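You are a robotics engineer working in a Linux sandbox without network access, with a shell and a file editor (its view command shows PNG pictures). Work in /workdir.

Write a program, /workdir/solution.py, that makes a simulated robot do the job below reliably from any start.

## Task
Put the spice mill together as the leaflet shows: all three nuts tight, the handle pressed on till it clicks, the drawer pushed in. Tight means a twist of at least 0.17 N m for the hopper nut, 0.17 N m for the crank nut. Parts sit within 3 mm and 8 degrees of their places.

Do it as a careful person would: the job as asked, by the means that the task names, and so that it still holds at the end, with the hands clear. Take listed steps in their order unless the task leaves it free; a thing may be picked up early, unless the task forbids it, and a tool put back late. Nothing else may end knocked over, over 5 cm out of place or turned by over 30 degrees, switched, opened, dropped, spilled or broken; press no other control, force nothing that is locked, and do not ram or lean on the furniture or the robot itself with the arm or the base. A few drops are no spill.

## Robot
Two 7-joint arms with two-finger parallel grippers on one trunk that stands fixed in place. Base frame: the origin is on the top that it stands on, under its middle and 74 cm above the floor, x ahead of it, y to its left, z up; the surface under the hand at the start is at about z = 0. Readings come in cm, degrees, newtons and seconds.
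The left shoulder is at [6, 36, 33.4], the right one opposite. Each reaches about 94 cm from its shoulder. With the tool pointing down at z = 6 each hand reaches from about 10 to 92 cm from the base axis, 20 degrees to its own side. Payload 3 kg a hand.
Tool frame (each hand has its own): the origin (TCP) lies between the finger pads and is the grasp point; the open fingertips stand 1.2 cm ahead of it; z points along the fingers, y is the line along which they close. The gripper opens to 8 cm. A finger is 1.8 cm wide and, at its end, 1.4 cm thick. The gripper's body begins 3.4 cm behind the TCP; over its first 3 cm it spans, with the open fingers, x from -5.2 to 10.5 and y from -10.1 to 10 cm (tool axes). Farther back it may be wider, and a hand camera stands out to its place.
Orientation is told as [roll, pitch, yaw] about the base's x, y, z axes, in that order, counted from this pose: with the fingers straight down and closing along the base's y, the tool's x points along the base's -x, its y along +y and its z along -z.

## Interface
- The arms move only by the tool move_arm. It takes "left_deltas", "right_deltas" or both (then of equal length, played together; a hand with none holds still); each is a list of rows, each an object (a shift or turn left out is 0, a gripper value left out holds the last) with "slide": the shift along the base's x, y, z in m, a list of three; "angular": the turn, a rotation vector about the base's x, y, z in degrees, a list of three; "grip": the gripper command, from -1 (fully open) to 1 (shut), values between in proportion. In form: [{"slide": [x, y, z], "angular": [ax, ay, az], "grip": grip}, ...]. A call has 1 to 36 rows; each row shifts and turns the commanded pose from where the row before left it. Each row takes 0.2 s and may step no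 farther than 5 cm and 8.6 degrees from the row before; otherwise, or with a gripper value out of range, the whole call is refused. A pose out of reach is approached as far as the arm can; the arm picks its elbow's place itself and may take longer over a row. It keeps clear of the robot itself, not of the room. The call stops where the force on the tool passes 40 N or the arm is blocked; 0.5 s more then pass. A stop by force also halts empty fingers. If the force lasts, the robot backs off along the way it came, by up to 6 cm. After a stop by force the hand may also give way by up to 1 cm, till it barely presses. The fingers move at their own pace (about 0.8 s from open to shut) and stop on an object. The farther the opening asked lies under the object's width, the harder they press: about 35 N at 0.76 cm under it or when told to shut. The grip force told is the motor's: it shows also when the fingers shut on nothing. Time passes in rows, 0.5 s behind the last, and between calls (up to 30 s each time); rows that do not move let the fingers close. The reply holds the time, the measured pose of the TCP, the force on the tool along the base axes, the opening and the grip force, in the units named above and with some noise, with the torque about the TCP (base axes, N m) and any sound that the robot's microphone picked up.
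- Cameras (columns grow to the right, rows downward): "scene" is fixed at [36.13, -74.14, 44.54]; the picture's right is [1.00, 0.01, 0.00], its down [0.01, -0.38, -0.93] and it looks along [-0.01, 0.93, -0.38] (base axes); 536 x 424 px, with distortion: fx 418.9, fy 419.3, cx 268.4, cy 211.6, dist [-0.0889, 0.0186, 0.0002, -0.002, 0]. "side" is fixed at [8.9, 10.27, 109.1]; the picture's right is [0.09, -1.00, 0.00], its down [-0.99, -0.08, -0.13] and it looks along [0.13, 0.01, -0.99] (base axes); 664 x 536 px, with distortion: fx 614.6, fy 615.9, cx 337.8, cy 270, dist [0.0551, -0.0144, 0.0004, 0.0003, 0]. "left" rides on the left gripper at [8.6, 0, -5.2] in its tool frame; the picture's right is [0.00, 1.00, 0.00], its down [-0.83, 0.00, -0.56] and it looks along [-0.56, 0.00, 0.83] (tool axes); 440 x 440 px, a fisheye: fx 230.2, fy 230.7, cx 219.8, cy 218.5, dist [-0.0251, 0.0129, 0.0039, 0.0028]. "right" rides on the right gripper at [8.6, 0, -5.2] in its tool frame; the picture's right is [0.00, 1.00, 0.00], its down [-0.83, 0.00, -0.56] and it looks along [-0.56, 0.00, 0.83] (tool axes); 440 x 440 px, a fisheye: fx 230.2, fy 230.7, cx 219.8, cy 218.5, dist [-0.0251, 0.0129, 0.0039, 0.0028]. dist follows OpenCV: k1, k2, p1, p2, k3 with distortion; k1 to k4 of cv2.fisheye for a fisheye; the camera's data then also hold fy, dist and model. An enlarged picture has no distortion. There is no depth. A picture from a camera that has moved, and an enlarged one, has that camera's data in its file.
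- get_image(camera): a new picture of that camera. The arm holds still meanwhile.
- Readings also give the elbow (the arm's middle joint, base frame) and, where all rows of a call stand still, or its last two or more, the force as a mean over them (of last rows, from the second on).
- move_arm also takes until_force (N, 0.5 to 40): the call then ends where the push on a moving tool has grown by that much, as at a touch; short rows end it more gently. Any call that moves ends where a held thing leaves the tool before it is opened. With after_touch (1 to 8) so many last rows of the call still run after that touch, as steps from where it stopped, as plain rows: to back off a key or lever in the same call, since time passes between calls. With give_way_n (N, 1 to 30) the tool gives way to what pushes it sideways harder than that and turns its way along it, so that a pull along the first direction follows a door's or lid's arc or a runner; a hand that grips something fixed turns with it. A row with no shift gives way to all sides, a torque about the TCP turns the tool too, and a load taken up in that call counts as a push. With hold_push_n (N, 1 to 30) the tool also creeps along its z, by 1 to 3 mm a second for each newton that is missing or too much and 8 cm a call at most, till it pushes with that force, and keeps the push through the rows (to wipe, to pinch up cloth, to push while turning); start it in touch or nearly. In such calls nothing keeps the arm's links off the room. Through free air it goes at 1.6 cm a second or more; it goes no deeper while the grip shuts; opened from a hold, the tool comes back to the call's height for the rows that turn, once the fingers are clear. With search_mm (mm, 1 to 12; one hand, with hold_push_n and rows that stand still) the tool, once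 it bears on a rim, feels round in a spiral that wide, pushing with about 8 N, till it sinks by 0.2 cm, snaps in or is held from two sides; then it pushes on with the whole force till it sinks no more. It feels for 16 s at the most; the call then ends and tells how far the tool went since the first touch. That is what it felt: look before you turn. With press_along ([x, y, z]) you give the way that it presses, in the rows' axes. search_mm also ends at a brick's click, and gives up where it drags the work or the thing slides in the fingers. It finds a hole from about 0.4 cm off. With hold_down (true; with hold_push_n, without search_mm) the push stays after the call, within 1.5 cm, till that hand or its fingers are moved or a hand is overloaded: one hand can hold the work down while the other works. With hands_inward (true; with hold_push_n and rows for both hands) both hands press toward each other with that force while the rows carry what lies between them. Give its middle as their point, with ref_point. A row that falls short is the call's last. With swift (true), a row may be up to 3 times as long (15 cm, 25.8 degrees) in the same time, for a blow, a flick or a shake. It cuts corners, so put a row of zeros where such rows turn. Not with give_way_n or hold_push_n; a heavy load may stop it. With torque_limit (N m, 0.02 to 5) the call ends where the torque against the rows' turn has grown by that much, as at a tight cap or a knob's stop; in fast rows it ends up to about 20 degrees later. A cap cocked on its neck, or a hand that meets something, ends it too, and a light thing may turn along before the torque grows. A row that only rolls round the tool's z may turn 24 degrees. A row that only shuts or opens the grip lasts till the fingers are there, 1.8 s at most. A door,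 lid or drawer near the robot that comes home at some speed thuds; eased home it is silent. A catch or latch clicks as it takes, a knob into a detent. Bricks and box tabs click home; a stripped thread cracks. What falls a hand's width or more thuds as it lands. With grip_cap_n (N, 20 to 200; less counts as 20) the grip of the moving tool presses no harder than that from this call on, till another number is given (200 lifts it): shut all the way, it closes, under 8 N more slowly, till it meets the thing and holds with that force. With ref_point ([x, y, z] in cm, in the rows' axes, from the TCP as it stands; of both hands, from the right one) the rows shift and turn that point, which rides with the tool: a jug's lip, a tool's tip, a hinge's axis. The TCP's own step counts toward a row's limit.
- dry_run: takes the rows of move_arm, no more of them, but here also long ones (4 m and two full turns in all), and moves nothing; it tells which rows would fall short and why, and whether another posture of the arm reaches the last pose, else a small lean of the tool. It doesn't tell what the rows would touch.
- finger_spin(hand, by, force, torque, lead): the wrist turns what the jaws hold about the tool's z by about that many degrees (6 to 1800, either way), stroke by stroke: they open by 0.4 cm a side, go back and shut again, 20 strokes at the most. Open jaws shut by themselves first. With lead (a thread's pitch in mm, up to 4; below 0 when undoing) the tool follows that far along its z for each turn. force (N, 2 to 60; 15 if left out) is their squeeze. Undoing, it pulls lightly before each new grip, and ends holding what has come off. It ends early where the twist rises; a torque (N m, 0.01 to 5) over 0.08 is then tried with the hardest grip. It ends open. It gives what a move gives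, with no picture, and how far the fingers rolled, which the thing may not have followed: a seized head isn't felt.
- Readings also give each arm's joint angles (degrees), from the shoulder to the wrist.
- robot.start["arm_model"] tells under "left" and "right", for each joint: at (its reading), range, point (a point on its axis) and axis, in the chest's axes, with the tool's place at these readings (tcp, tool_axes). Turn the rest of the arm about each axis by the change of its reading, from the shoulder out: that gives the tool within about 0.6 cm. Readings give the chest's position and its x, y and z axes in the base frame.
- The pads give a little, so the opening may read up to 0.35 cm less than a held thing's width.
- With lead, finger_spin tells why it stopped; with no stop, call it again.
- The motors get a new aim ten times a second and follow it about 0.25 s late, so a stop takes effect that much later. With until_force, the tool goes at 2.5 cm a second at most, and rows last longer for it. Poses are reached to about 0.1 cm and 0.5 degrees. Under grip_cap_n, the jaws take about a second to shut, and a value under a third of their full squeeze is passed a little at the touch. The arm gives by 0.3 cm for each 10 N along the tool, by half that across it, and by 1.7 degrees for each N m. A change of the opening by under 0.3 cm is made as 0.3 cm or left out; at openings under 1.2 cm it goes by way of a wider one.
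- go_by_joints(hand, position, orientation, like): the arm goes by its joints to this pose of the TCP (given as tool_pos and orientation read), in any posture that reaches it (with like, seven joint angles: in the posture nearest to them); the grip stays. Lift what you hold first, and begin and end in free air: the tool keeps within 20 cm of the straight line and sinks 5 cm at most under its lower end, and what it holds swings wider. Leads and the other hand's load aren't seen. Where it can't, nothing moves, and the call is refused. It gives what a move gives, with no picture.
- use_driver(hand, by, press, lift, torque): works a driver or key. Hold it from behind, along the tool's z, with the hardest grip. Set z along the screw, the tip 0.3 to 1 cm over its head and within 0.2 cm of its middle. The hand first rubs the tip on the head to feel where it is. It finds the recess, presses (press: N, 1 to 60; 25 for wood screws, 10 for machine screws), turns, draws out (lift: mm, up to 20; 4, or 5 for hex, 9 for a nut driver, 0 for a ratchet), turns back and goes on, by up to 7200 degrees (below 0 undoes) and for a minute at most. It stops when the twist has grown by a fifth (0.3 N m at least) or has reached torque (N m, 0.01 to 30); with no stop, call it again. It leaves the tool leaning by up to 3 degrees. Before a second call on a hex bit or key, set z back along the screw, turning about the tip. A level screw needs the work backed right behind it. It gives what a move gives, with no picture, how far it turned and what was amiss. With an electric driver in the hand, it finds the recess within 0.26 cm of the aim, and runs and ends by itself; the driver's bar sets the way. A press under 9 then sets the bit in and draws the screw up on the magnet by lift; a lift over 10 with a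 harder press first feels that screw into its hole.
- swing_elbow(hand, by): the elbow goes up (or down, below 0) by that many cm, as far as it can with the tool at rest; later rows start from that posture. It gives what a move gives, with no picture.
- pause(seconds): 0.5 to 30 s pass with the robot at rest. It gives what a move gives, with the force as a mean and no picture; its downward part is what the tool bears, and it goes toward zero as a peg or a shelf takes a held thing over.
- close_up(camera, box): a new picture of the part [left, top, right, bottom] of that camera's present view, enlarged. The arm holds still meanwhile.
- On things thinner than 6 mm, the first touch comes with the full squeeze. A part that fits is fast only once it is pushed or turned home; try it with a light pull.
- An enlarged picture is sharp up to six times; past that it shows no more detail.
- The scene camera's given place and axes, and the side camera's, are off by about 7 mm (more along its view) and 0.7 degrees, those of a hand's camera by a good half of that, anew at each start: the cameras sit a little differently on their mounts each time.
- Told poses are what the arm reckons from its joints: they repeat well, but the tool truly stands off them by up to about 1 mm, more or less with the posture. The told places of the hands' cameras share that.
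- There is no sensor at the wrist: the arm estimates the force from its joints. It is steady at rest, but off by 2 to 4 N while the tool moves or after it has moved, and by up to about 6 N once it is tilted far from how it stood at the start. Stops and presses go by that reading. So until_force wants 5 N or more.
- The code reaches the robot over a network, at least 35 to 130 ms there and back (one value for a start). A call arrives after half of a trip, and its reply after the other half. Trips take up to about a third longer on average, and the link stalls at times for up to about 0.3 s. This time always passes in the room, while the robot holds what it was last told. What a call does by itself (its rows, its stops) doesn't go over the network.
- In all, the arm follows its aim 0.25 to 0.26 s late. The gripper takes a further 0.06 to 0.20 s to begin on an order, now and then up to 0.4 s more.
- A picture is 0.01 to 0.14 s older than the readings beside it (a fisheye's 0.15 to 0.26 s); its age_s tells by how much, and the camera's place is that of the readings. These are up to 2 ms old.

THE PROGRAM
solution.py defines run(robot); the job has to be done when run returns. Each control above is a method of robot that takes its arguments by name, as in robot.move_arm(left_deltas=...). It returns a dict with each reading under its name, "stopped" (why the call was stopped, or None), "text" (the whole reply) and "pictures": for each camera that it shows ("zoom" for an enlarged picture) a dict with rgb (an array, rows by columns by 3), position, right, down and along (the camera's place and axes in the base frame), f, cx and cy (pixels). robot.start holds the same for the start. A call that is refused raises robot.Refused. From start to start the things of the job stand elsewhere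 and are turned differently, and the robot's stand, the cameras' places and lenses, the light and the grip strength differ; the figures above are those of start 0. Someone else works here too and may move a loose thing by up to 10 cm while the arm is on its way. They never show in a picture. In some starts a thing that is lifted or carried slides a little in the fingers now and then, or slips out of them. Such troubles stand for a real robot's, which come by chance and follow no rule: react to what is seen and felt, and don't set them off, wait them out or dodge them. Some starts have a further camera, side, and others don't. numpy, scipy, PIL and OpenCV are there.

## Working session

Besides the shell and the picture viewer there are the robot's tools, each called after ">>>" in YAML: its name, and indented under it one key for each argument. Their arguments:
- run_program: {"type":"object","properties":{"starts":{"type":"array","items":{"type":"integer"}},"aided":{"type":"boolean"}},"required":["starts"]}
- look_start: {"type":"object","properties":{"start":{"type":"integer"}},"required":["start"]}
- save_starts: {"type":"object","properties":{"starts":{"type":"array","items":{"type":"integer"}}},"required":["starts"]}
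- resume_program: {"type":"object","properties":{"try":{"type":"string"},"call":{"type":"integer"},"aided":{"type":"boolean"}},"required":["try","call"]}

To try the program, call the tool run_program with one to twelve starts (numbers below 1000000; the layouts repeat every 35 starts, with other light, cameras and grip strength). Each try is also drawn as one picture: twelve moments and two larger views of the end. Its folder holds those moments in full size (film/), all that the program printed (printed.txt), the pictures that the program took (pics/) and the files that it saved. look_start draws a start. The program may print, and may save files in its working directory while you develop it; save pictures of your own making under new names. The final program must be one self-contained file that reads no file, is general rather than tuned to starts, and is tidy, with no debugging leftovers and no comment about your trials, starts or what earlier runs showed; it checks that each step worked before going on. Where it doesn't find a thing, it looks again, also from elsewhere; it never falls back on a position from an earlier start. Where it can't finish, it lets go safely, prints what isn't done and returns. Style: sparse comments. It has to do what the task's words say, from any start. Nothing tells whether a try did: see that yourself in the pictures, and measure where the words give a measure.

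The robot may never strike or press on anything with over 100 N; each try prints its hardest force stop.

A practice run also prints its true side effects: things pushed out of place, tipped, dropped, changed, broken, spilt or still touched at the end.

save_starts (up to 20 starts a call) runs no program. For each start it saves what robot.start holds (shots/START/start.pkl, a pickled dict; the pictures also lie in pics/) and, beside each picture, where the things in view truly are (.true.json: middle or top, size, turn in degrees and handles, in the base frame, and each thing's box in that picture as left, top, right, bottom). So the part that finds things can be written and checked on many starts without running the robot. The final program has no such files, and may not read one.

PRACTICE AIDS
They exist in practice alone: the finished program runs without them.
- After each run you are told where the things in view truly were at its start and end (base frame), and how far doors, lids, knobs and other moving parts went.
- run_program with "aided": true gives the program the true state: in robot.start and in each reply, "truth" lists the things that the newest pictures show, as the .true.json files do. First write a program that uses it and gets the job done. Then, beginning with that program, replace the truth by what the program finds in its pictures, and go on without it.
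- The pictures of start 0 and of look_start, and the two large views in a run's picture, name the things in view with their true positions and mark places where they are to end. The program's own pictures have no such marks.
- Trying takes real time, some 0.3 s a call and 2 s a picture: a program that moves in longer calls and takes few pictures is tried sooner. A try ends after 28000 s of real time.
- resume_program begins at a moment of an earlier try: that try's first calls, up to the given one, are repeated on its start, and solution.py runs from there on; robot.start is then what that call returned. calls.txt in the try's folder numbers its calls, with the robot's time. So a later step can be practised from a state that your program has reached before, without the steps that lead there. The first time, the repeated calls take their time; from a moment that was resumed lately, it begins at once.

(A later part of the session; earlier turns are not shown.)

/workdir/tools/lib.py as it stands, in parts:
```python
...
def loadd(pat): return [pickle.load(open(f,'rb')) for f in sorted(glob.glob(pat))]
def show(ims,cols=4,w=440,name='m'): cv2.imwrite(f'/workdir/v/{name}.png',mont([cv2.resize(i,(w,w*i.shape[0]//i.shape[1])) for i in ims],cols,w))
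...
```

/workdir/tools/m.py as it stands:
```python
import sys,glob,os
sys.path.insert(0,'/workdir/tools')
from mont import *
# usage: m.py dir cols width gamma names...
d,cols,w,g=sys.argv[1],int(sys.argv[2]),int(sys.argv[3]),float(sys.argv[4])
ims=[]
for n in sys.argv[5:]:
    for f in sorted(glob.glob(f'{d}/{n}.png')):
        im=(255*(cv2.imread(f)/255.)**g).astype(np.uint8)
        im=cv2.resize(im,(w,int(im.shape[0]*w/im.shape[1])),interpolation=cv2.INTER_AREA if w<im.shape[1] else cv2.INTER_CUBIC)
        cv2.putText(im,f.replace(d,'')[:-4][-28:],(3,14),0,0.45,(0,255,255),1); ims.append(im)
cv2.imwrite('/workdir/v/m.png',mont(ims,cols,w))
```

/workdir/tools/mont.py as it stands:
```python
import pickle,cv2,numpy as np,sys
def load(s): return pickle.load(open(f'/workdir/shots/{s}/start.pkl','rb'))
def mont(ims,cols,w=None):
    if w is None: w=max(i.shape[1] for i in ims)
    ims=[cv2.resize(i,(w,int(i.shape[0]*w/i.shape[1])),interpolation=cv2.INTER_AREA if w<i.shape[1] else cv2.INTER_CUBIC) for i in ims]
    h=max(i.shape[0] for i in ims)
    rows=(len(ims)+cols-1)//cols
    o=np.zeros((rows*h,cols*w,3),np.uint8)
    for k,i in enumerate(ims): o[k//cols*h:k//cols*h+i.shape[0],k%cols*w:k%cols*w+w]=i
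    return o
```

```bash
cd /workdir && cat tools/dbg.py tools/x_2.py tools/build.py tools/all.sh tools/lg.sh tools/lib.py tools/fake.py
```

```text
# ---- debugging (not in the final build)
import pickle, time, warnings
warnings.filterwarnings('ignore',message='Gimbal')
np.set_printoptions(suppress=True,linewidth=200)
DBG=dict(n=0,cell=None,save=True)
def fmt(T): return f"{T[:3,3].round(2)} ypr{(Rotation.from_matrix(T[:3,:3]).as_euler('ZYX',degrees=True).round(1)+0)}"
def log(*a):
    c=DBG['cell']; print(f"[{c.state['time_s'] if c else 0:.0f}s #{getattr(c,'ncalls',0)}]",*a,file=open('log.txt','a'))
def overlay(v,items,screens=(),scale=1.0):
    g=np.clip(np.log(.5)/np.log(np.clip(np.median(v.rgb)/255,.05,.9)),.55,1.2)
    im=cv2.resize((255*(v.rgb[:,:,::-1]/255.)**g).astype(np.uint8),None,fx=scale,fy=scale,interpolation=cv2.INTER_CUBIC)
    for (mesh,T),col in zip(items,itertools.cycle([(255,255,0),(255,0,255),(0,255,0)])):
        p,_=traced(v,mesh,T,screens,130)
        for u in (v.project(apply(T,p))+.5)*scale-.5: cv2.circle(im,tuple((u*16).round().astype(int)),12,col,-1,cv2.LINE_AA,4)
    return im
def dbg(name,v,items=(),screens=(),**more):
    if not DBG['save']: return
    DBG['n']+=1; name=f"d{DBG['n']:03d}_{name.replace(' ','_')}"
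    cv2.imwrite(name+'.png',overlay(v,items,screens))
    d=dict(rgb=v.rgb,told=v.told,mount=v.mount,focal=v.focal,centre=v.centre,lens=v.lens,dist=v.dist,poses=[T for _,T in items],**more)
    pickle.dump(d,open(name+'.pkl','wb'))
def mkview(d,mount=None):
    T=d['told']; return View(dict(rgb=d['rgb'],position=T[:3,3],right=T[:3,0],down=T[:3,1],along=T[:3,2],f=d['focal'][0],fy=d['focal'][1],cx=d['centre'][0],cy=d['centre'][1],model=d.get('lens'),dist=d.get('dist')),d.get('mount',np.eye(4)) if mount is None else mount)
def brief(r,h):
    t=[l for l in r['text'].splitlines() if not l.startswith(('left_','right_','chest','time_s','stops so far')) and 'joints allow' not in l]
    return f"pos{r[h+'_tool_pos']} o{r[h+'_orientation']} F{r[h+'_force']} M{r[h+'_moment']} w{r[h+'_width']} g{r[h+'_grip_force']}"
TRUE={'spice mill case':(CASE,at()),'mill hopper':(HOPPER,at()),'burr spindle':(SPINDLE,at(z=.8)),'spindle holder':(HOLDER,at()),'burr ring':(RING,at()),'spindle collar':(COLLAR,at()),'hopper nut':(NUT,at()),'crank nut':(CAP,at()),'crank handle':(HANDLE,at(-1.75,0,1.4,pitch=94)),'mill crank':(CRANK,at(-3.58)),'mill drawer':(DRAWER,at(0,-3.25)),'mill leaflet':(LEAFLET,at(0,-9.6))}
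def true_parts(things):
    P={}
    for t in things:
        k,o=TRUE[t['name']]; n=k.name if k.name not in P else k.name+' 2'
        P[n]=Part(k,at(*t['centre'][:2],0,t['yaw'])@o)
    if 'holder' not in P and 'spindle' in P: P['holder']=Part(HOLDER,P['spindle'].pose@at(z=-.8))
    return P
def dbg_call(cell,control,arguments,reply):
    DBG['cell']=cell; cell.ncalls=getattr(cell,'ncalls',0)+1
    if 'left_tool_pos' in reply:
        t=[l for l in reply['text'].splitlines() if not l.startswith(('left_','right_','chest','time_s','stops so far')) and 'joints allow' not in l]
        if t: log(control,'says',t)
    if 'truth' in reply: DBG['truth']=reply['truth']['things'] if isinstance(reply['truth'],dict) else reply['truth']; moved(cell,DBG['truth'])
def watch(c):
    if 'truth' in DBG and DBG.get('watch',True): c.call('get_image',camera='scene')
def moved(c,things):
    for t in things:
        k=TRUE.get(t['name'],(0,))[0]; ps=[p for p in c.parts.values() if p.kind is k and p.pose is not None]
        if not ps or any(h.held in ps for h in c.hands) or (t['centre'][2]>5.5 and k not in(SPINDLE,LEAFLET)) or any(p.seat is not None for p in ps if k is not NUT): continue
        d=min(norm((p.middle if k is not LEAFLET else apply(p.pose,(0,9.6,13.3)))[:2]-t['centre'][:2]) for p in ps); key=(t['name'],round(d/3))
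        if d>1.6 and key not in DBG.setdefault('seen',set()):
            DBG['seen'].add(key); log('MOVED',t['name'],round(d,1),t['centre'],t['yaw'],t['tilt'],[h.pose[:3,3].round().tolist() for h in c.hands])
def tlog(c,*parts):
    """true places in the case frame (aided runs)"""
    if 'truth' not in DBG: return
    c.call('get_image',camera='scene'); th=DBG['truth']
    cs=[t for t in th if t['name']=='spice mill case']
    for t in th:
        if any(TRUE.get(t['name'],(0,))[0] is p.kind and norm(p.middle-t['centre'])<6 for p in parts):
            C=at(*cs[0]['centre'][:2],0,cs[0]['yaw']) if cs else c.case.pose
            log('  TRUE',t['name'],'rel',apply(inv(C),t['centre']).round(2),'yaw',round(wrap(t['yaw']-yaw_of(C))),'tilt',t['tilt'],t['foot_top_z'])
KINDS={k.name:k for k in (CASE,HOLDER,SPINDLE,RING,HOPPER,NUT,COLLAR,CRANK,CAP,HANDLE,DRAWER,LEAFLET)}
def checkpoint(c,name):
    if not DBG['save']: return
    c.call('pause',seconds=.5); c.model=getattr(c,'model',None) or {k:c.robot.start[k] for k in('arm_model','chest position')}
    d=dict(model=c.model,lenses={n:dict(rgb=np.zeros((2,2,3),np.uint8),size=v.size,told=v.told,focal=v.focal,centre=v.centre,lens=v.lens,dist=v.dist) for n,v in c.lenses.items()},
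           parts={n:(p.kind.name,p.pose,p.seat) for n,p in c.parts.items()},ncalls=c.ncalls,
           hands=[(h.mount,h.home,next((n for n,p in c.parts.items() if p is h.held),None),h.grasp,h.span) for h in c.hands])
    pickle.dump(d,open(f'ck_{name}.pkl','wb')); log('CHECKPOINT',name)
def make_cell(robot):
    if RESUME is None:
        c=Cell(robot); c.model={k:robot.start[k] for k in('arm_model','chest position')}; return c
    import base64; d=pickle.loads(base64.b64decode(RESUME))
    robot.start.update(d['model']); robot.start['pictures']={}
    c=Cell(robot); c.model=d['model']; c.ncalls=d['ncalls']
    for n,l in d['lenses'].items(): c.lenses[n]=mkview(l); c.lenses[n].size=l['size']
    for n,(k,pose,seat) in d['parts'].items(): c.parts[n]=Part(KINDS[k],pose); c.parts[n].seat=seat
    for h,(h.mount,h.home,held,h.grasp,h.span) in zip(c.hands,d['hands']): h.held=c.parts.get(held)
    return c
def layout_truth(robot):
    th=robot.start['truth']; th=th['things'] if isinstance(th,dict) else th
    def d(L): return sum(min(norm(np.array(t['centre'])-u['centre']) for u in L if u['name']==t['name']) for t in th if t['name'] in TRUE and 'holder' not in t['name'])
    k=min(LAYOUTS,key=lambda k:d(LAYOUTS[k])); log('layout',k,round(d(LAYOUTS[k]),1)); return LAYOUTS[k]
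LAYOUTS=None
RESUME=None
LOOKS=[(38,20),(38,46),(28,6),(50,32)]
def survey(c):
    c.model={k:c.robot.start[k] for k in('arm_model','chest position')}
    truth=true_parts(layout_truth(c.robot))
    c.parts={'u':Part(Kind('u',HOLDER.mesh,[slab(100,100,0,12),slab(30,100,0,27,x=76),slab(5,100,0,150,x=78)]),at())}
    for h in c.hands: park(h)
    pts=[(h,x,y*np.sign(h.arm.shoulder[1])) for h in c.hands for x,y in LOOKS]
    near={n:min(pts,key=lambda p:norm(t.middle[:2]-(p[1]-5,p[2]))) for n,t in truth.items()}
    for p in pts:
        h,x,y=p; park(h.other); room=h.room()
        plans=[(room.follow([T]),T,yaw) for yaw in (0,-30,30) for T in [at(x,y,36,yaw,15)@DOWN]]
        plans=[(pl[0]+abs(yaw)/60,pl[1][0],T) for pl,T,yaw in plans if pl]
        if not plans: log('no lookout',x,y); continue
        _,q,T=min(plans,key=best); h.travel(q,T)
        dbg('wide',h.picture(),tool=h.pose,w=h.width,hand=h.name,qs=[g.q for g in c.hands])
        for n,t in truth.items():
            if near[n] is p and n not in('leaflet','holder'): dbg('far '+n,h.zoom(t.points,3),[(t.kind.mesh,t.pose)],tool=h.pose,w=h.width,kind=t.kind.name)
    c.parts=truth
    for h in c.hands: calibrate(h)
    checkpoint(c,'cal')
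def find_again(c,part):
    for h in c.hands:
        if not h.held: park(h)
    th=[]
    for cam in ('scene','left','right'):
        c.call('get_image',camera=cam); th+=DBG['truth']
    for p in (c.case,part):
        ts=[t for t in th if TRUE.get(t['name'],(0,))[0] is p.kind]
        if not ts or any(h.held is p for h in c.hands) or p.seat is not None: continue
        t=min(ts,key=lambda t:norm(p.middle-t['centre'])); log('REFOUND',t,'thought',p.middle.round(1))
        if t['foot_top_z'][0]<1: c.place(p,at(*t['centre'][:2],0,t['yaw'])@TRUE[t['name']][1])
import sys,glob,re
final='--final' in sys.argv
extra=[a for a in sys.argv[1:] if a.endswith('.py')]
ck=[a for a in sys.argv[1:] if a.endswith('.pkl')]
def source(final=False,extra=()):
    s=''.join(open(f).read() for f in sorted(glob.glob('/workdir/src/*.py')))
    if final: s=''.join(l for l in s.splitlines(True) if not l.rstrip().endswith('#D'))
    else: s+=open('/workdir/tools/dbg.py').read()+''.join(open(f).read() for f in extra)
    return s.rstrip()+'\n'
if __name__=='__main__':
    s=source(final,extra)
    import json; s=s.replace('LAYOUTS=None','LAYOUTS='+repr({k:[{a:t[a] for a in('name','centre','yaw')} for t in v] for k,v in json.load(open('/workdir/truth_all.json')).items()}))
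    if ck:
        import base64,pickle; b=open(ck[0],'rb').read(); s=s.replace('RESUME=None','RESUME='+repr(base64.b64encode(b))); print('resume at call',pickle.loads(b)['ncalls'])
    compile(s,'solution.py','exec'); open('/workdir/solution.py','w').write(s); print(len(s.splitlines()),'lines')
#!/bin/bash
# usage: all.sh flags starts...
f=$1; shift; a=(); b=(); i=0; for s in "$@"; do if (( i++ % 2 )); then b+=($s); else a+=($s); fi; done
cd /workdir/tools; export OMP_NUM_THREADS=1
python3 fake.py $f "${a[@]}" > /tmp/f0.txt 2>&1 & python3 fake.py $f "${b[@]}" > /tmp/f1.txt 2>&1; wait; sort -n /tmp/f0.txt /tmp/f1.txt | tr -d "'" | cut -c1-330
#!/bin/bash
# usage: lg.sh run_dir [from-step-regex]  : compact log
grep -v -e '] stroke' -e CHECKPOINT -e 'changed by as much' -e '] aligned' -e 'inspect.* 0\.[6-9]' -e 'sight.* 0\.[6-9][0-9]* \[' $1/log.txt | sed -n "/${2:-.}/,\$p" | sed 's/  */ /g; s/ M\[[^]]*\]//; s/\[ /[/g' | cut -c1-${3:-190}
import sys,glob,pickle,json,os
sys.path.insert(0,'/workdir/tools')
import build
exec(compile(build.source(False),'src','exec'))
from mont import mont
TRUTH=json.load(open('/workdir/truth_all.json'))
def loadd(pat): return [pickle.load(open(f,'rb')) for f in sorted(glob.glob(pat))]
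def show(ims,cols=4,w=440,name='m'): cv2.imwrite(f'/workdir/v/{name}.png',mont([cv2.resize(i,(w,w*i.shape[0]//i.shape[1])) for i in ims],cols,w))
class Stub:
    class Refused(Exception): pass
    def __init__(self,s): self.start=pickle.load(open(f'/workdir/shots/{s%35}/start.pkl','rb'))
def offline(s,ck=None):
    c=Cell(Stub(s)); c.state=dict(c.state); c.parts=true_parts(TRUTH[str(s%35)])
    for h in c.hands: setq(h,h.home)
    if ck:
        d=pickle.load(open(ck,'rb'))
        for n,(k,pose,seat) in d['parts'].items(): c.parts[n]=Part(KINDS[k],pose); c.parts[n].seat=seat
    return c
def setq(h,q):
    T=h.arm.tool(q); s=h.cell.state; s[h.name+'_joint angles']=list(q); s[h.name+'_tool_pos']=list(T[:3,3])
    s[h.name+'_orientation']=list(Rotation.from_matrix((T@DOWN)[:3,:3]).as_euler('xyz',degrees=True))
def why(room,T):
    qs=room.arm.postures(T,6.)
    if not len(qs): return 'noIK'
    g=room.clearance(qs); q=qs[g.argmax()]
    if g.max()>0: return f'ok{g.max():.1f}'
    c,r=room.arm.spheres(q,room.extra); c=c[0]; owner=np.r_[OWNER,[7]*len(room.extra)]; out=[]
    for i,b in enumerate(room.blocks):
        d=block_distance(b,c)-r-np.where(owner<6,1.5,0); k=d.argmin()
        if d[k]<0: out.append(f'blk{b[1].round(1)}:link{owner[k]}#{k}:{d[k]:.1f}')
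    for b in room.stand:
        d=np.where(owner>=3,block_distance(b,c)-r-.3,9); k=d.argmin()
        if d[k]<0: out.append(f'stand{b[1].round(1)}:link{owner[k]}:{d[k]:.1f}')
    return f'{g.max():.1f} '+' '.join(out)
SEATS={'spindle':at(z=5.47),'burr ring':at(z=6.95),'hopper':at(z=8.6),'hopper nut':at(7.2,0,9.1),'hopper nut 2':at(-7.2,0,9.1),'collar':at(z=13.1),'crank':at(z=14.35),'crank nut':at(z=15.15),'handle':at(7.2,0,15.1)}
def built(s,n=9):
    c=offline(s)
    for k in list(SEATS)[:n]: c.parts[k].seat=SEATS[k]
    c.place(c.case,c.case.pose); return c
def short(room,T):
    w=why(room,T).split(' ',1)
    if len(w)==1 or not w[1]: return w[0]
    items=[x for x in w[1].replace('blk','\nblk').replace('stand','\nstand').split('\n') if x]
    return min(items,key=lambda x:float(x.split(':')[-1])).strip()
"""kinematic dry run of the whole job with perfect perception"""
from lib import *
import lib,time,traceback
G=lib.__dict__
class Fake(Stub):
    def move_arm(s,**k):
        h=next(h for h in s.c.hands if h.name+'_deltas' in k); T=h.pose; q=h.q; st=s.c.state
        for r in k[h.name+'_deltas']:
            if 'grip' in r:
                w=(1-r['grip'])*4; st[h.name+'_width']=max(w,s.hold) if w<.01 else w
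            if 'slide' in r or 'angular' in r:
                T=frame(T[:3,3]+100*np.array(r.get('slide',(0,0,0))),turn(r.get('angular',(0,0,0)))@T[:3,:3])
                o=h.arm.postures(T)
                if not len(o): s.notes.append('noIK'); continue
                q=o[norm(o-q).argmin()]
        setq(h,q); st['stopped']=None; st['text']='snap'; return st
    def go_by_joints(s,hand,like,**k):
        h=next(h for h in s.c.hands if h.name==hand); s.deg+=np.abs(h.q-like).max(); setq(h,np.array(like)); s.c.state['stopped']=None; return s.c.state
def dry(s,verbose=False,steps=None):
    r=Fake(s); r.hold=0; r.deg=0; r.notes=[]; c=Cell(r); r.c=c; c.state=dict(c.state); c.parts=true_parts(TRUTH[str(s%35)])
    for h in c.hands: setq(h,h.home)
    DBG['save']=False; out=[]
    def lg(*a):
        if verbose and a[0] in('fit plan','shift plan','stop','pushes','closed','STEP'): print('  ',*a)
        if a[0]=='shift plan': out.append('shift:'+a[1])
        if a[0]=='aside': out.append('aside:'+a[1])
        if a[0]=='room': out.append(f'room{a[1:]}'.replace('.0','').replace(' ',''))
        if a[0]=='fit plan' and a[3]>4: out.append(f'{a[1]}~{a[3]}')
    take0=G.setdefault('take0',G['take'])
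    def take(p,m):
        r.hold=m.width
        try: take0(p,m)
        finally: r.hold=0
    def mc(h):
        k=c.parts['crank']; k.seat=at(z=CRANK_FOOT,yaw=0 if DBG.get('tight') else yaw_of(k.seat)); c.place(c.case,c.case.pose); return 0
    def rd(h,*a): DBG['tight']=c.parts['crank nut'].seat is not None; return True
    DBG['tight']=False
    G.update(log=lg,take=take,sight=lambda *a:1,inspect=lambda h:1,offset_along=lambda *a:0,watch=lambda c:0,measure_square=lambda h:0,measure_crank=mc,run_down=rd,brief=lambda *a:'',dbg_call=lambda *a:0)
    t0=time.time()
    try:
        if 'prepare' in G: G['prepare'](c)
        for title,name,step in STEPS[:steps]:
            t=time.time(); lg('STEP',title); step(c,c.parts[name])
            if time.time()-t>25: out.append(f'slow:{name}:{time.time()-t:.0f}')
        clear_away(c); res='ok'
    except Failed as e:
        res=f'FAIL {title}: {e}'
        if verbose: traceback.print_exc(limit=-4)
    print(s,res,out,set(r.notes) or '',f'{time.time()-t0:.0f}s {r.deg:.0f}deg',flush=True)
    return c
if __name__=='__main__':
    v='-v' in sys.argv
    for s in [int(a) for a in sys.argv[1:] if a.isdigit()]: dry(s,v,1 if '-1' in sys.argv else None)
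```

```bash
cd /workdir && tools/all.sh -x 0 21 2 13 && python3 tools/build.py tools/x_2.py
```

```text
0 ok [shift:burr ring]  15s 2960deg
2 ok ["room([[39,19],[27,19],[27,17]],[hoppernut])", aside:hopper nut, room([[39,19],[27,19],[27,17]],[]), shift:hopper, shift:hopper nut, shift:crank, shift:crank nut, shift:drawer]  57s 4189deg
13 ok [shift:hopper nut]  18s 3435deg
21 ok [shift:crank, shift:handle]  23s 3533deg
2023 lines
```

>>> run_program:
  starts: [2]
  aided: true

```text
start 2: the program ran to its end; ended at 248 s after 239 calls; force stops 0; side effects: none; picture: runs/035_start2/film.png
truly, at the start (base frame, cm): spice mill case middle [39.3, 19.1, 5.3], turned 117.0 degrees; burr spindle middle [42.1, 38.2, 6.2], turned -129.0 degrees; burr ring middle [44.4, 56.5, 1.2], turned 96.0 degrees; mill hopper middle [18.3, 45.0, 2.3], turned 179.0 degrees; spindle collar middle [24.2, 55.7, 0.6], turned -68.0 degrees; mill crank middle [20.7, -32.0, 1.2], turned -78.0 degrees; mill drawer middle [23.3, -3.7, 1.9], turned -96.0 degrees; hopper nut middle [7.5, -12.2, 0.7], turned 105.0 degrees; hopper nut middle [25.6, 12.1, 0.7], turned 161.0 degrees; crank nut middle [34.5, 4.6, 1.0], turned 166.0 degrees; crank handle middle [32.8, -15.2, 1.3], turned -138.0 degrees; mill leaflet middle [62.4, 5.0, 13.3], turned -87.0 degrees; spindle holder middle [42.1, 38.2, 0.9], turned -129.0 degrees
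truly, at the end (base frame, cm): spice mill case middle [27.3, 17.3, 5.3], turned 117.0 degrees; burr spindle middle [33.9, -33.9, 0.9], turned -78.0 degrees; burr ring middle [44.4, 56.5, 1.2], turned 96.0 degrees; mill hopper middle [18.3, 45.0, 2.3], turned 179.0 degrees; spindle collar middle [24.2, 55.7, 0.6], turned -68.0 degrees; mill crank middle [20.7, -32.0, 1.2], turned -78.0 degrees; mill drawer middle [23.3, -3.7, 1.9], turned -96.0 degrees; hopper nut middle [7.5, -12.2, 0.7], turned 105.0 degrees; hopper nut middle [41.8, -2.0, 0.7], turned 150.0 degrees; crank nut middle [34.5, 4.6, 1.0], turned 166.0 degrees; crank handle middle [32.8, -15.2, 1.3], turned -138.0 degrees; spindle holder middle [42.1, 38.2, 0.9], turned -129.0 degrees; shiso seedling middle [36.0, -70.1, 4.4], turned -55.0 degrees
trying again: the spindle has shifted in the fingers
trying again: the spindle has shifted in the fingers
trying again: the spindle is not where it was
trying again: the spindle is not where it was
trying again: the spindle is not where it was
trying again: the spindle is not where it was
trying again: the spindle is not where it was
stopping: too many tries
not done: spindle in its bearing, burr ring in its pocket, hopper on the case, first hopper nut tight, second hopper nut tight, collar on the spindle, crank on the square, crank nut tight, crank along the case, handle pressed on, crank still along the case, drawer pushed in
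```

```bash
cd /workdir && cat runs/035_start2/log.txt | sed 's/  */ /g' | cut -c1-230 | grep -v '] drag' ; ls runs/035_start2 | head -80
```

```text
[0s #0] layout 2 0.0
[44s #59] calibrated left [-0.219 0.1 0.313 0.067 -0.228 -0.582 -0.07 -0.046 0.503] 0.86
[62s #75] calibrated right [-0.063 0.045 0.004 0.278 -0.06 0.43 0.015 -0.04 -0.532] 0.84
[63s #76] CHECKPOINT cal
[63s #76] STEP room round the case
[63s #76] room [[39.0, 19.0], [27.0, 19.0], [27.0, 17.0]] ['hopper nut']
[63s #76] aside hopper nut [42. -2. 0.] ypr[150. 0. 0.]
[83s #81] sight hopper nut 0.63 [25.75 12.19 0.02] ypr[161. 0. 0.] moved [-0.11 -0.13 0.02] ypr[0. 0. 0.]
[91s #88] gripped pos[25.76, 12.21, 1.51] o[0.0, 10.1, 1.0] F[-2.2, -0.5, 1.2] M[0.03, -0.21, -0.02] w2.41 g24.7
[92s #90] inspect hopper nut 0.72 change [-0. 0.09 -0.06] ypr[-0.2 -0.9 0. ]
[97s #95] inspect hopper nut 0.71 change [0.03 0.01 0.04] ypr[0.1 0.4 0.3]
[102s #97] move_arm says ["stopped in row 6 (right hand): the force on the tool changed by as much as was asked; the commanded pose now lies on the row's line, as far along as the tool got"]
[102s #97] put pos[42.01, -2.08, 1.49] o[0.2, 10.9, -10.2] F[0.1, 0.6, 1.4] M[-0.09, -0.16, 0.14] w2.41 g24.6
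[104s #99] room [[39.0, 19.0], [27.0, 19.0], [27.0, 17.0]] []
[120s #104] sight case 0.74 [39.39 19.07 0.04] ypr[117. 0. 0.] moved [-0.01 0.01 0.04] ypr[0. 0. 0.]
[132s #114] MOVED spice mill case 1.9 [37.5, 19.1, 5.3] 119.0 0 [[36.0, 48.0, 42.0], [37.0, 19.0, 9.0]]
[135s #117] MOVED spice mill case 4.8 [34.6, 19.2, 5.3] 119.0 0 [[36.0, 48.0, 42.0], [34.0, 19.0, 9.0]]
[139s #120] MOVED spice mill case 7.7 [31.7, 19.2, 5.3] 120.0 0 [[36.0, 48.0, 42.0], [31.0, 19.0, 9.0]]
[142s #123] MOVED spice mill case 10.6 [28.8, 19.3, 5.3] 120.0 0 [[36.0, 48.0, 42.0], [28.0, 19.0, 9.0]]
[150s #130] sight case 0.77 [27.39 17.36 -0.02] ypr[117.1 0. 0. ] moved [ 0.04 -0.29 -0.05] ypr[0.1 0. 0. ]
[152s #131] CHECKPOINT 1
[152s #131] STEP spindle in its bearing
[152s #131] fit plan spindle left 0.87 1.0 [0.1 0.06 7.98] ypr[30. 20. 0.]
[161s #138] sight spindle 0.38 [42.14 38.09 0.78] ypr[-125.1 0. 0. ] moved [ 0.06 0.1 -0.02] ypr[3.9 0. 0. ]
[167s #143] gripped pos[42.14, 37.95, 8.82] o[0.2, 19.9, -94.8] F[0.4, 0.0, 1.0] M[-0.05, 0.04, -0.14] w0.96 g24.8
[169s #145] inspect spindle 0.36 change [0.17 0.04 0.33] ypr[ -1.5 -29.9 -0.3]
[172s #149] sight case 0.72 [27.36 17.33 0.02] ypr[117.8 0. 0. ] moved [-0.01 0.03 0.03] ypr[0.6 0. 0. ]
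[172s #151] inspect spindle 0.61 change [-3.49 0.17 1.85] ypr[ -2.5 -11.6 -0.4]
[172s #151] FAILED the spindle has shifted in the fingers
[175s #156] REFOUND {'name': 'spice mill case', 'centre': [27.3, 17.3, 5.3], 'size': [19.0, 13.2, 10.5], 'yaw': 117.0, 'tilt': 0, 'foot_top_z': [0.0, 10.5]} thought [27.4 17.3 5.4]
[180s #161] sight case 0.65 [27.49 17.41 -0.01] ypr[118. 0. 0.] moved [ 0.01 -0.21 -0.01] ypr[1. 0. 0.]
[180s #162] inspect spindle 0.29 change [-0.81 -0.01 -0.21] ypr[-0.3 28.4 -0.1]
[180s #162] FAILED the spindle has shifted in the fingers
[186s #166] WIDTH 0.96 0.63
[186s #169] inspect spindle 0.22 change [ 0.34 -0.04 0.75] ypr[ 0. -24.5 0.2]
[189s #170] WIDTH 0.96 0.63
[191s #171] WIDTH 0.96 0.63
[191s #171] put pos[39.6, -32.13, 12.28] o[-4.4, 33.3, 25.8] F[2.9, 0.7, -0.9] M[-0.15, 0.17, -0.28] w0.63 g25.2
[192s #172] MOVED burr spindle 6.4 [33.9, -33.9, 0.9] -78.0 96 [[40.0, -32.0, 12.0], [36.0, -48.0, 42.0]]
[198s #179] REFOUND {'name': 'spice mill case', 'centre': [27.3, 17.3, 5.3], 'size': [19.0, 13.2, 10.5], 'yaw': 117.0, 'tilt': 0, 'foot_top_z': [0.0, 10.5]} thought [27.5 17.4 5.3]
[198s #179] REFOUND {'name': 'burr spindle', 'centre': [33.9, -33.9, 0.9], 'size': [2.6, 2.6, 10.8], 'yaw': -78.0, 'tilt': 96, 'foot_top_z': [-1.2, 3.0]} thought [ 40. -32. 5.4]
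[198s #179] fit plan spindle right 0.73 1.0 [0. 0.12 7.98] ypr[90. 20. 0.]
[202s #183] sight spindle 0.16 [ 33.9 -34.31 0.8 ] ypr[-71.5 0. 0. ] moved [ 0.4 -0.09 -0. ] ypr[6.5 0. 0. ]
[202s #183] FAILED the spindle is not where it was
[207s #192] REFOUND {'name': 'spice mill case', 'centre': [27.3, 17.3, 5.3], 'size': [19.0, 13.2, 10.5], 'yaw': 117.0, 'tilt': 0, 'foot_top_z': [0.0, 10.5]} thought [27.3 17.3 5.4]
[207s #192] REFOUND {'name': 'burr spindle', 'centre': [33.9, -33.9, 0.9], 'size': [2.6, 2.6, 10.8], 'yaw': -78.0, 'tilt': 96, 'foot_top_z': [-1.2, 3.0]} thought [ 33.9 -33.9 6.2]
[207s #192] fit plan spindle right 0.76 1.0 [0.06 0.1 7.98] ypr[60. 20. 0.]
[211s #196] sight spindle 0.12 [ 33.82 -33.13 0.8 ] ypr[-76.8 0. 0. ] moved [-0.77 0.08 0. ] ypr[1.2 0. 0. ]
[211s #196] FAILED the spindle is not where it was
[215s #203] REFOUND {'name': 'spice mill case', 'centre': [27.3, 17.3, 5.3], 'size': [19.0, 13.2, 10.5], 'yaw': 117.0, 'tilt': 0, 'foot_top_z': [0.0, 10.5]} thought [27.3 17.3 5.4]
[215s #203] REFOUND {'name': 'burr spindle', 'centre': [33.9, -33.9, 0.9], 'size': [2.6, 2.6, 10.8], 'yaw': -78.0, 'tilt': 96, 'foot_top_z': [-1.2, 3.0]} thought [ 33.9 -33.9 6.2]
[215s #203] fit plan spindle right 0.89 1.0 [-0.06 0.1 7.98] ypr[120. 20. 0.]
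[219s #207] sight spindle 0.11 [ 34.22 -34.65 0.8 ] ypr[-73.5 0. 0. ] moved [ 0.8 0.16 -0. ] ypr[4.5 0. 0. ]
[219s #207] FAILED the spindle is not where it was
[223s #214] REFOUND {'name': 'spice mill case', 'centre': [27.3, 17.3, 5.3], 'size': [19.0, 13.2, 10.5], 'yaw': 117.0, 'tilt': 0, 'foot_top_z': [0.0, 10.5]} thought [27.3 17.3 5.4]
[223s #214] REFOUND {'name': 'burr spindle', 'centre': [33.9, -33.9, 0.9], 'size': [2.6, 2.6, 10.8], 'yaw': -78.0, 'tilt': 96, 'foot_top_z': [-1.2, 3.0]} thought [ 33.9 -33.9 6.2]
[223s #214] fit plan spindle left 0.97 1.0 [-0.06 0.1 7.98] ypr[120. 20. 0.]
[229s #219] sight spindle 0.11 [ 34.38 -33.81 0.79] ypr[-67.8 0. 0. ] moved [ 0.02 0.49 -0.01] ypr[10.2 0. 0. ]
[229s #219] FAILED the spindle is not where it was
[238s #229] REFOUND {'name': 'spice mill case', 'centre': [27.3, 17.3, 5.3], 'size': [19.0, 13.2, 10.5], 'yaw': 117.0, 'tilt': 0, 'foot_top_z': [0.0, 10.5]} thought [27.3 17.3 5.4]
[238s #229] REFOUND {'name': 'burr spindle', 'centre': [33.9, -33.9, 0.9], 'size': [2.6, 2.6, 10.8], 'yaw': -78.0, 'tilt': 96, 'foot_top_z': [-1.2, 3.0]} thought [ 33.9 -33.9 6.2]
[238s #229] fit plan spindle right 1.02 1.0 [0.1 0.06 7.98] ypr[30. 20. 0.]
[242s #233] sight spindle 0.07 [ 34.49 -33.36 0.8 ] ypr[-88.8 0. 0. ] moved [-0.4 0.69 0. ] ypr[-10.8 0. 0. ]
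[242s #233] FAILED the spindle is not where it was
calls.txt
ck_1.pkl
ck_cal.pkl
d001_wide.pkl
d001_wide.png
d002_far_case.pkl
d002_far_case.png
d003_wide.pkl
d003_wide.png
d004_far_burr_ring.pkl
d004_far_burr_ring.png
d005_far_hopper.pkl
d005_far_hopper.png
d006_far_collar.pkl
d006_far_collar.png
d007_wide.pkl
d007_wide.png
d008_far_crank_nut.pkl
d008_far_crank_nut.png
d009_far_hopper_nut_2.pkl
d009_far_hopper_nut_2.png
d010_wide.pkl
d010_wide.png
d011_far_spindle.pkl
d011_far_spindle.png
d012_wide.pkl
d012_wide.png
d013_far_handle.pkl
d013_far_handle.png
d014_far_crank.pkl
d014_far_crank.png
d015_wide.pkl
d015_wide.png
d016_wide.pkl
d016_wide.png
d017_far_hopper_nut.pkl
d017_far_hopper_nut.png
d018_far_drawer.pkl
d018_far_drawer.png
d019_wide.pkl
d019_wide.png
d020_sight_hopper_nut.pkl
d020_sight_hopper_nut.png
d021_held_hopper_nut.pkl
d021_held_hopper_nut.png
d022_held_hopper_nut.pkl
d022_held_hopper_nut.png
d023_sight_case.pkl
d023_sight_case.png
d024_sight_case.pkl
d024_sight_case.png
d025_sight_spindle.pkl
d025_sight_spindle.png
d026_held_spindle.pkl
d026_held_spindle.png
d027_sight_case.pkl
d027_sight_case.png
d028_held_spindle.pkl
d028_held_spindle.png
d029_sight_case.pkl
d029_sight_case.png
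d030_held_spindle.pkl
d030_held_spindle.png
d031_held_spindle.pkl
d031_held_spindle.png
d032_sight_spindle.pkl
d032_sight_spindle.png
d033_sight_spindle.pkl
d033_sight_spindle.png
d034_sight_spindle.pkl
d034_sight_spindle.png
d035_sight_spindle.pkl
d035_sight_spindle.png
d036_sight_spindle.pkl
d036_sight_spindle.png
film
film.png
log.txt
pics
printed.txt
```

View /workdir/runs/035_start2/film.png

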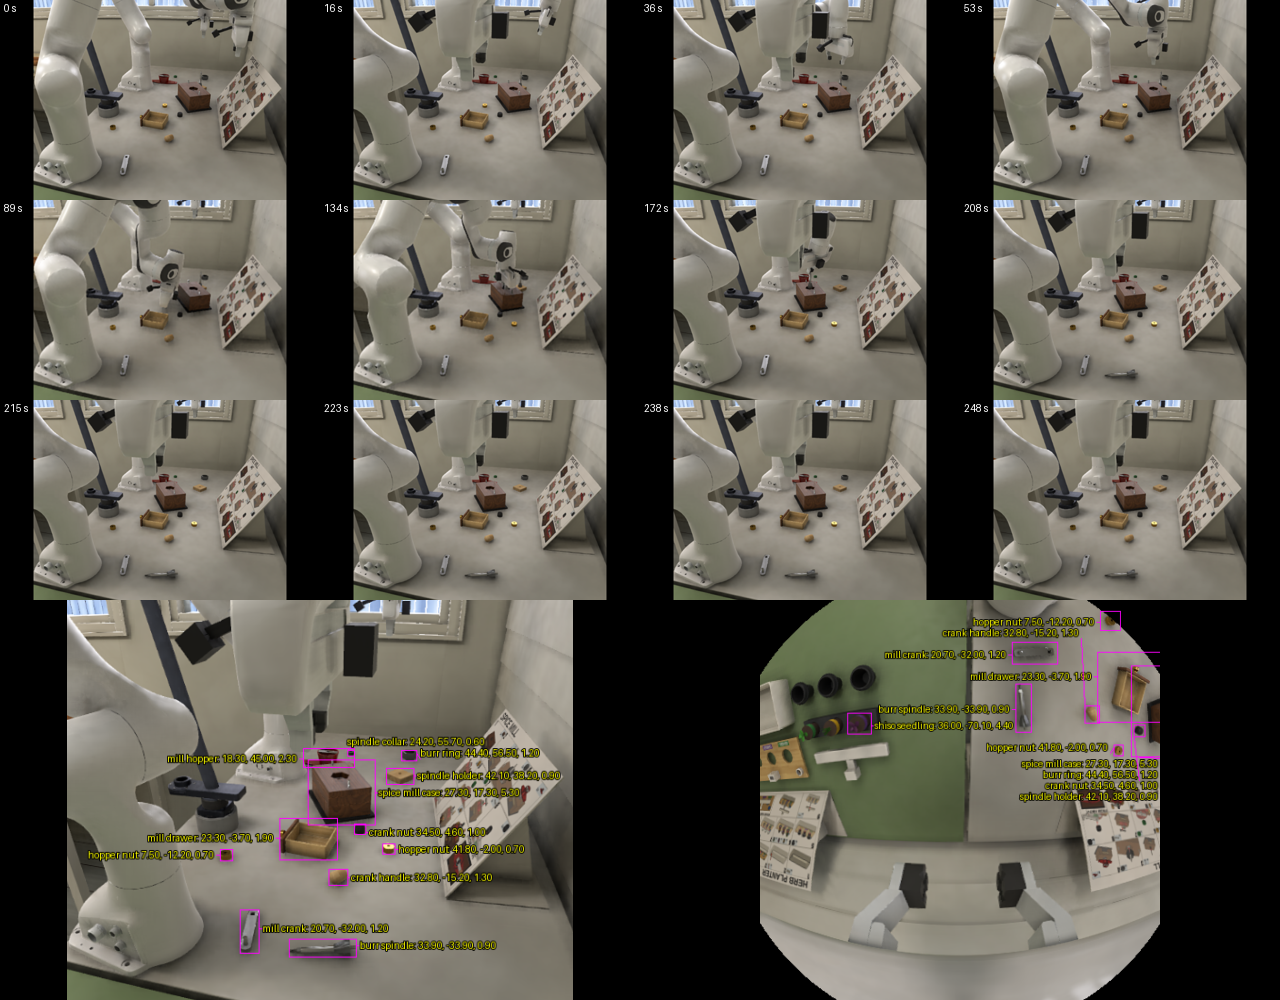

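```bash
cd /workdir && python3 tools/m.py runs/035_start2 4 400 1 'd025*' 'd026*' 'd027*' 'd028*' 'd029*' 'd030*' 'd031*' 'd032*'; sed -n 138,172p runs/035_start2/calls.txt | cut -c1-200
```

```text
138 161.5 s close_up
139 162.4 s move_arm
140 164.4 s move_arm
141 165.2 s move_arm
142 166.0 s move_arm
143 167.2 s move_arm
144 168.6 s move_arm
145 168.7 s close_up
146 171.0 s go_by_joints
147 172.1 s go_by_joints
148 172.2 s get_image
149 172.3 s close_up
150 172.4 s close_up
151 172.6 s close_up
152 173.7 s move_arm
153 175.2 s move_arm
154 175.3 s get_image
155 175.5 s get_image
156 175.6 s get_image
157 177.2 s go_by_joints
158 178.7 s go_by_joints
159 180.0 s go_by_joints
160 180.1 s get_image
161 180.2 s close_up
162 180.3 s close_up
163 181.2 s move_arm
164 182.6 s go_by_joints
165 184.3 s go_by_joints
166 186.0 s go_by_joints
167 186.1 s get_image
168 186.2 s close_up
169 186.4 s close_up
170 188.9 s move_arm
171 190.7 s move_arm
172 191.7 s move_arm
```

View /workdir/v/m.png

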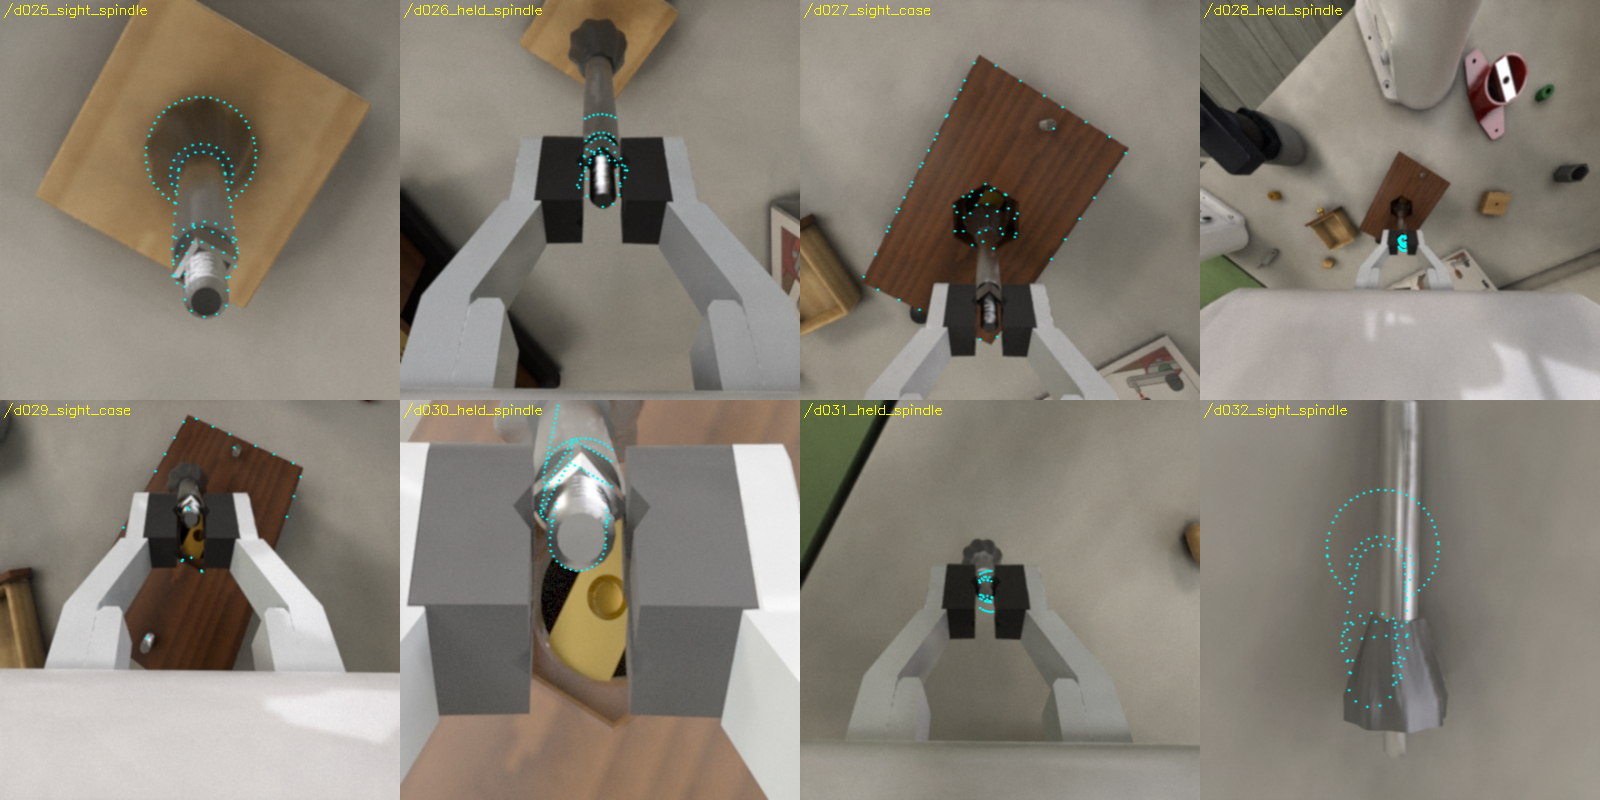

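```bash
cd /workdir/tools && cat > t_a.py <<'EOF'
from lib import *
ims=[]
for f in ['035_start2/d025*','035_start2/d026*','035_start2/d032*','035_start2/d034*','032_start21/*held_spindle*','031_start20/*held_spindle*']:
    for d in loadd('/workdir/runs/'+f+'.pkl')[:2]:
        im=d['rgb'][:,:,::-1].astype(float); lo,hi=np.percentile(im,[1,99.5]); ims.append(np.clip((im-lo)/(hi-lo)*255,0,255).astype(np.uint8)); print(f,d['rgb'].shape,d['focal'])
show(ims[:8],4,440)
EOF
OMP_NUM_THREADS=1 python3 t_a.py
```

```text
035_start2/d025* (440, 440, 3) [936.2 936.2]
035_start2/d026* (440, 440, 3) [436.4 436.4]
035_start2/d032* (440, 440, 3) [957.1 957.1]
035_start2/d034* (440, 440, 3) [955.9 955.9]
032_start21/*held_spindle* (440, 440, 3) [409.9 409.9]
032_start21/*held_spindle* (440, 440, 3) [402.6 402.6]
```

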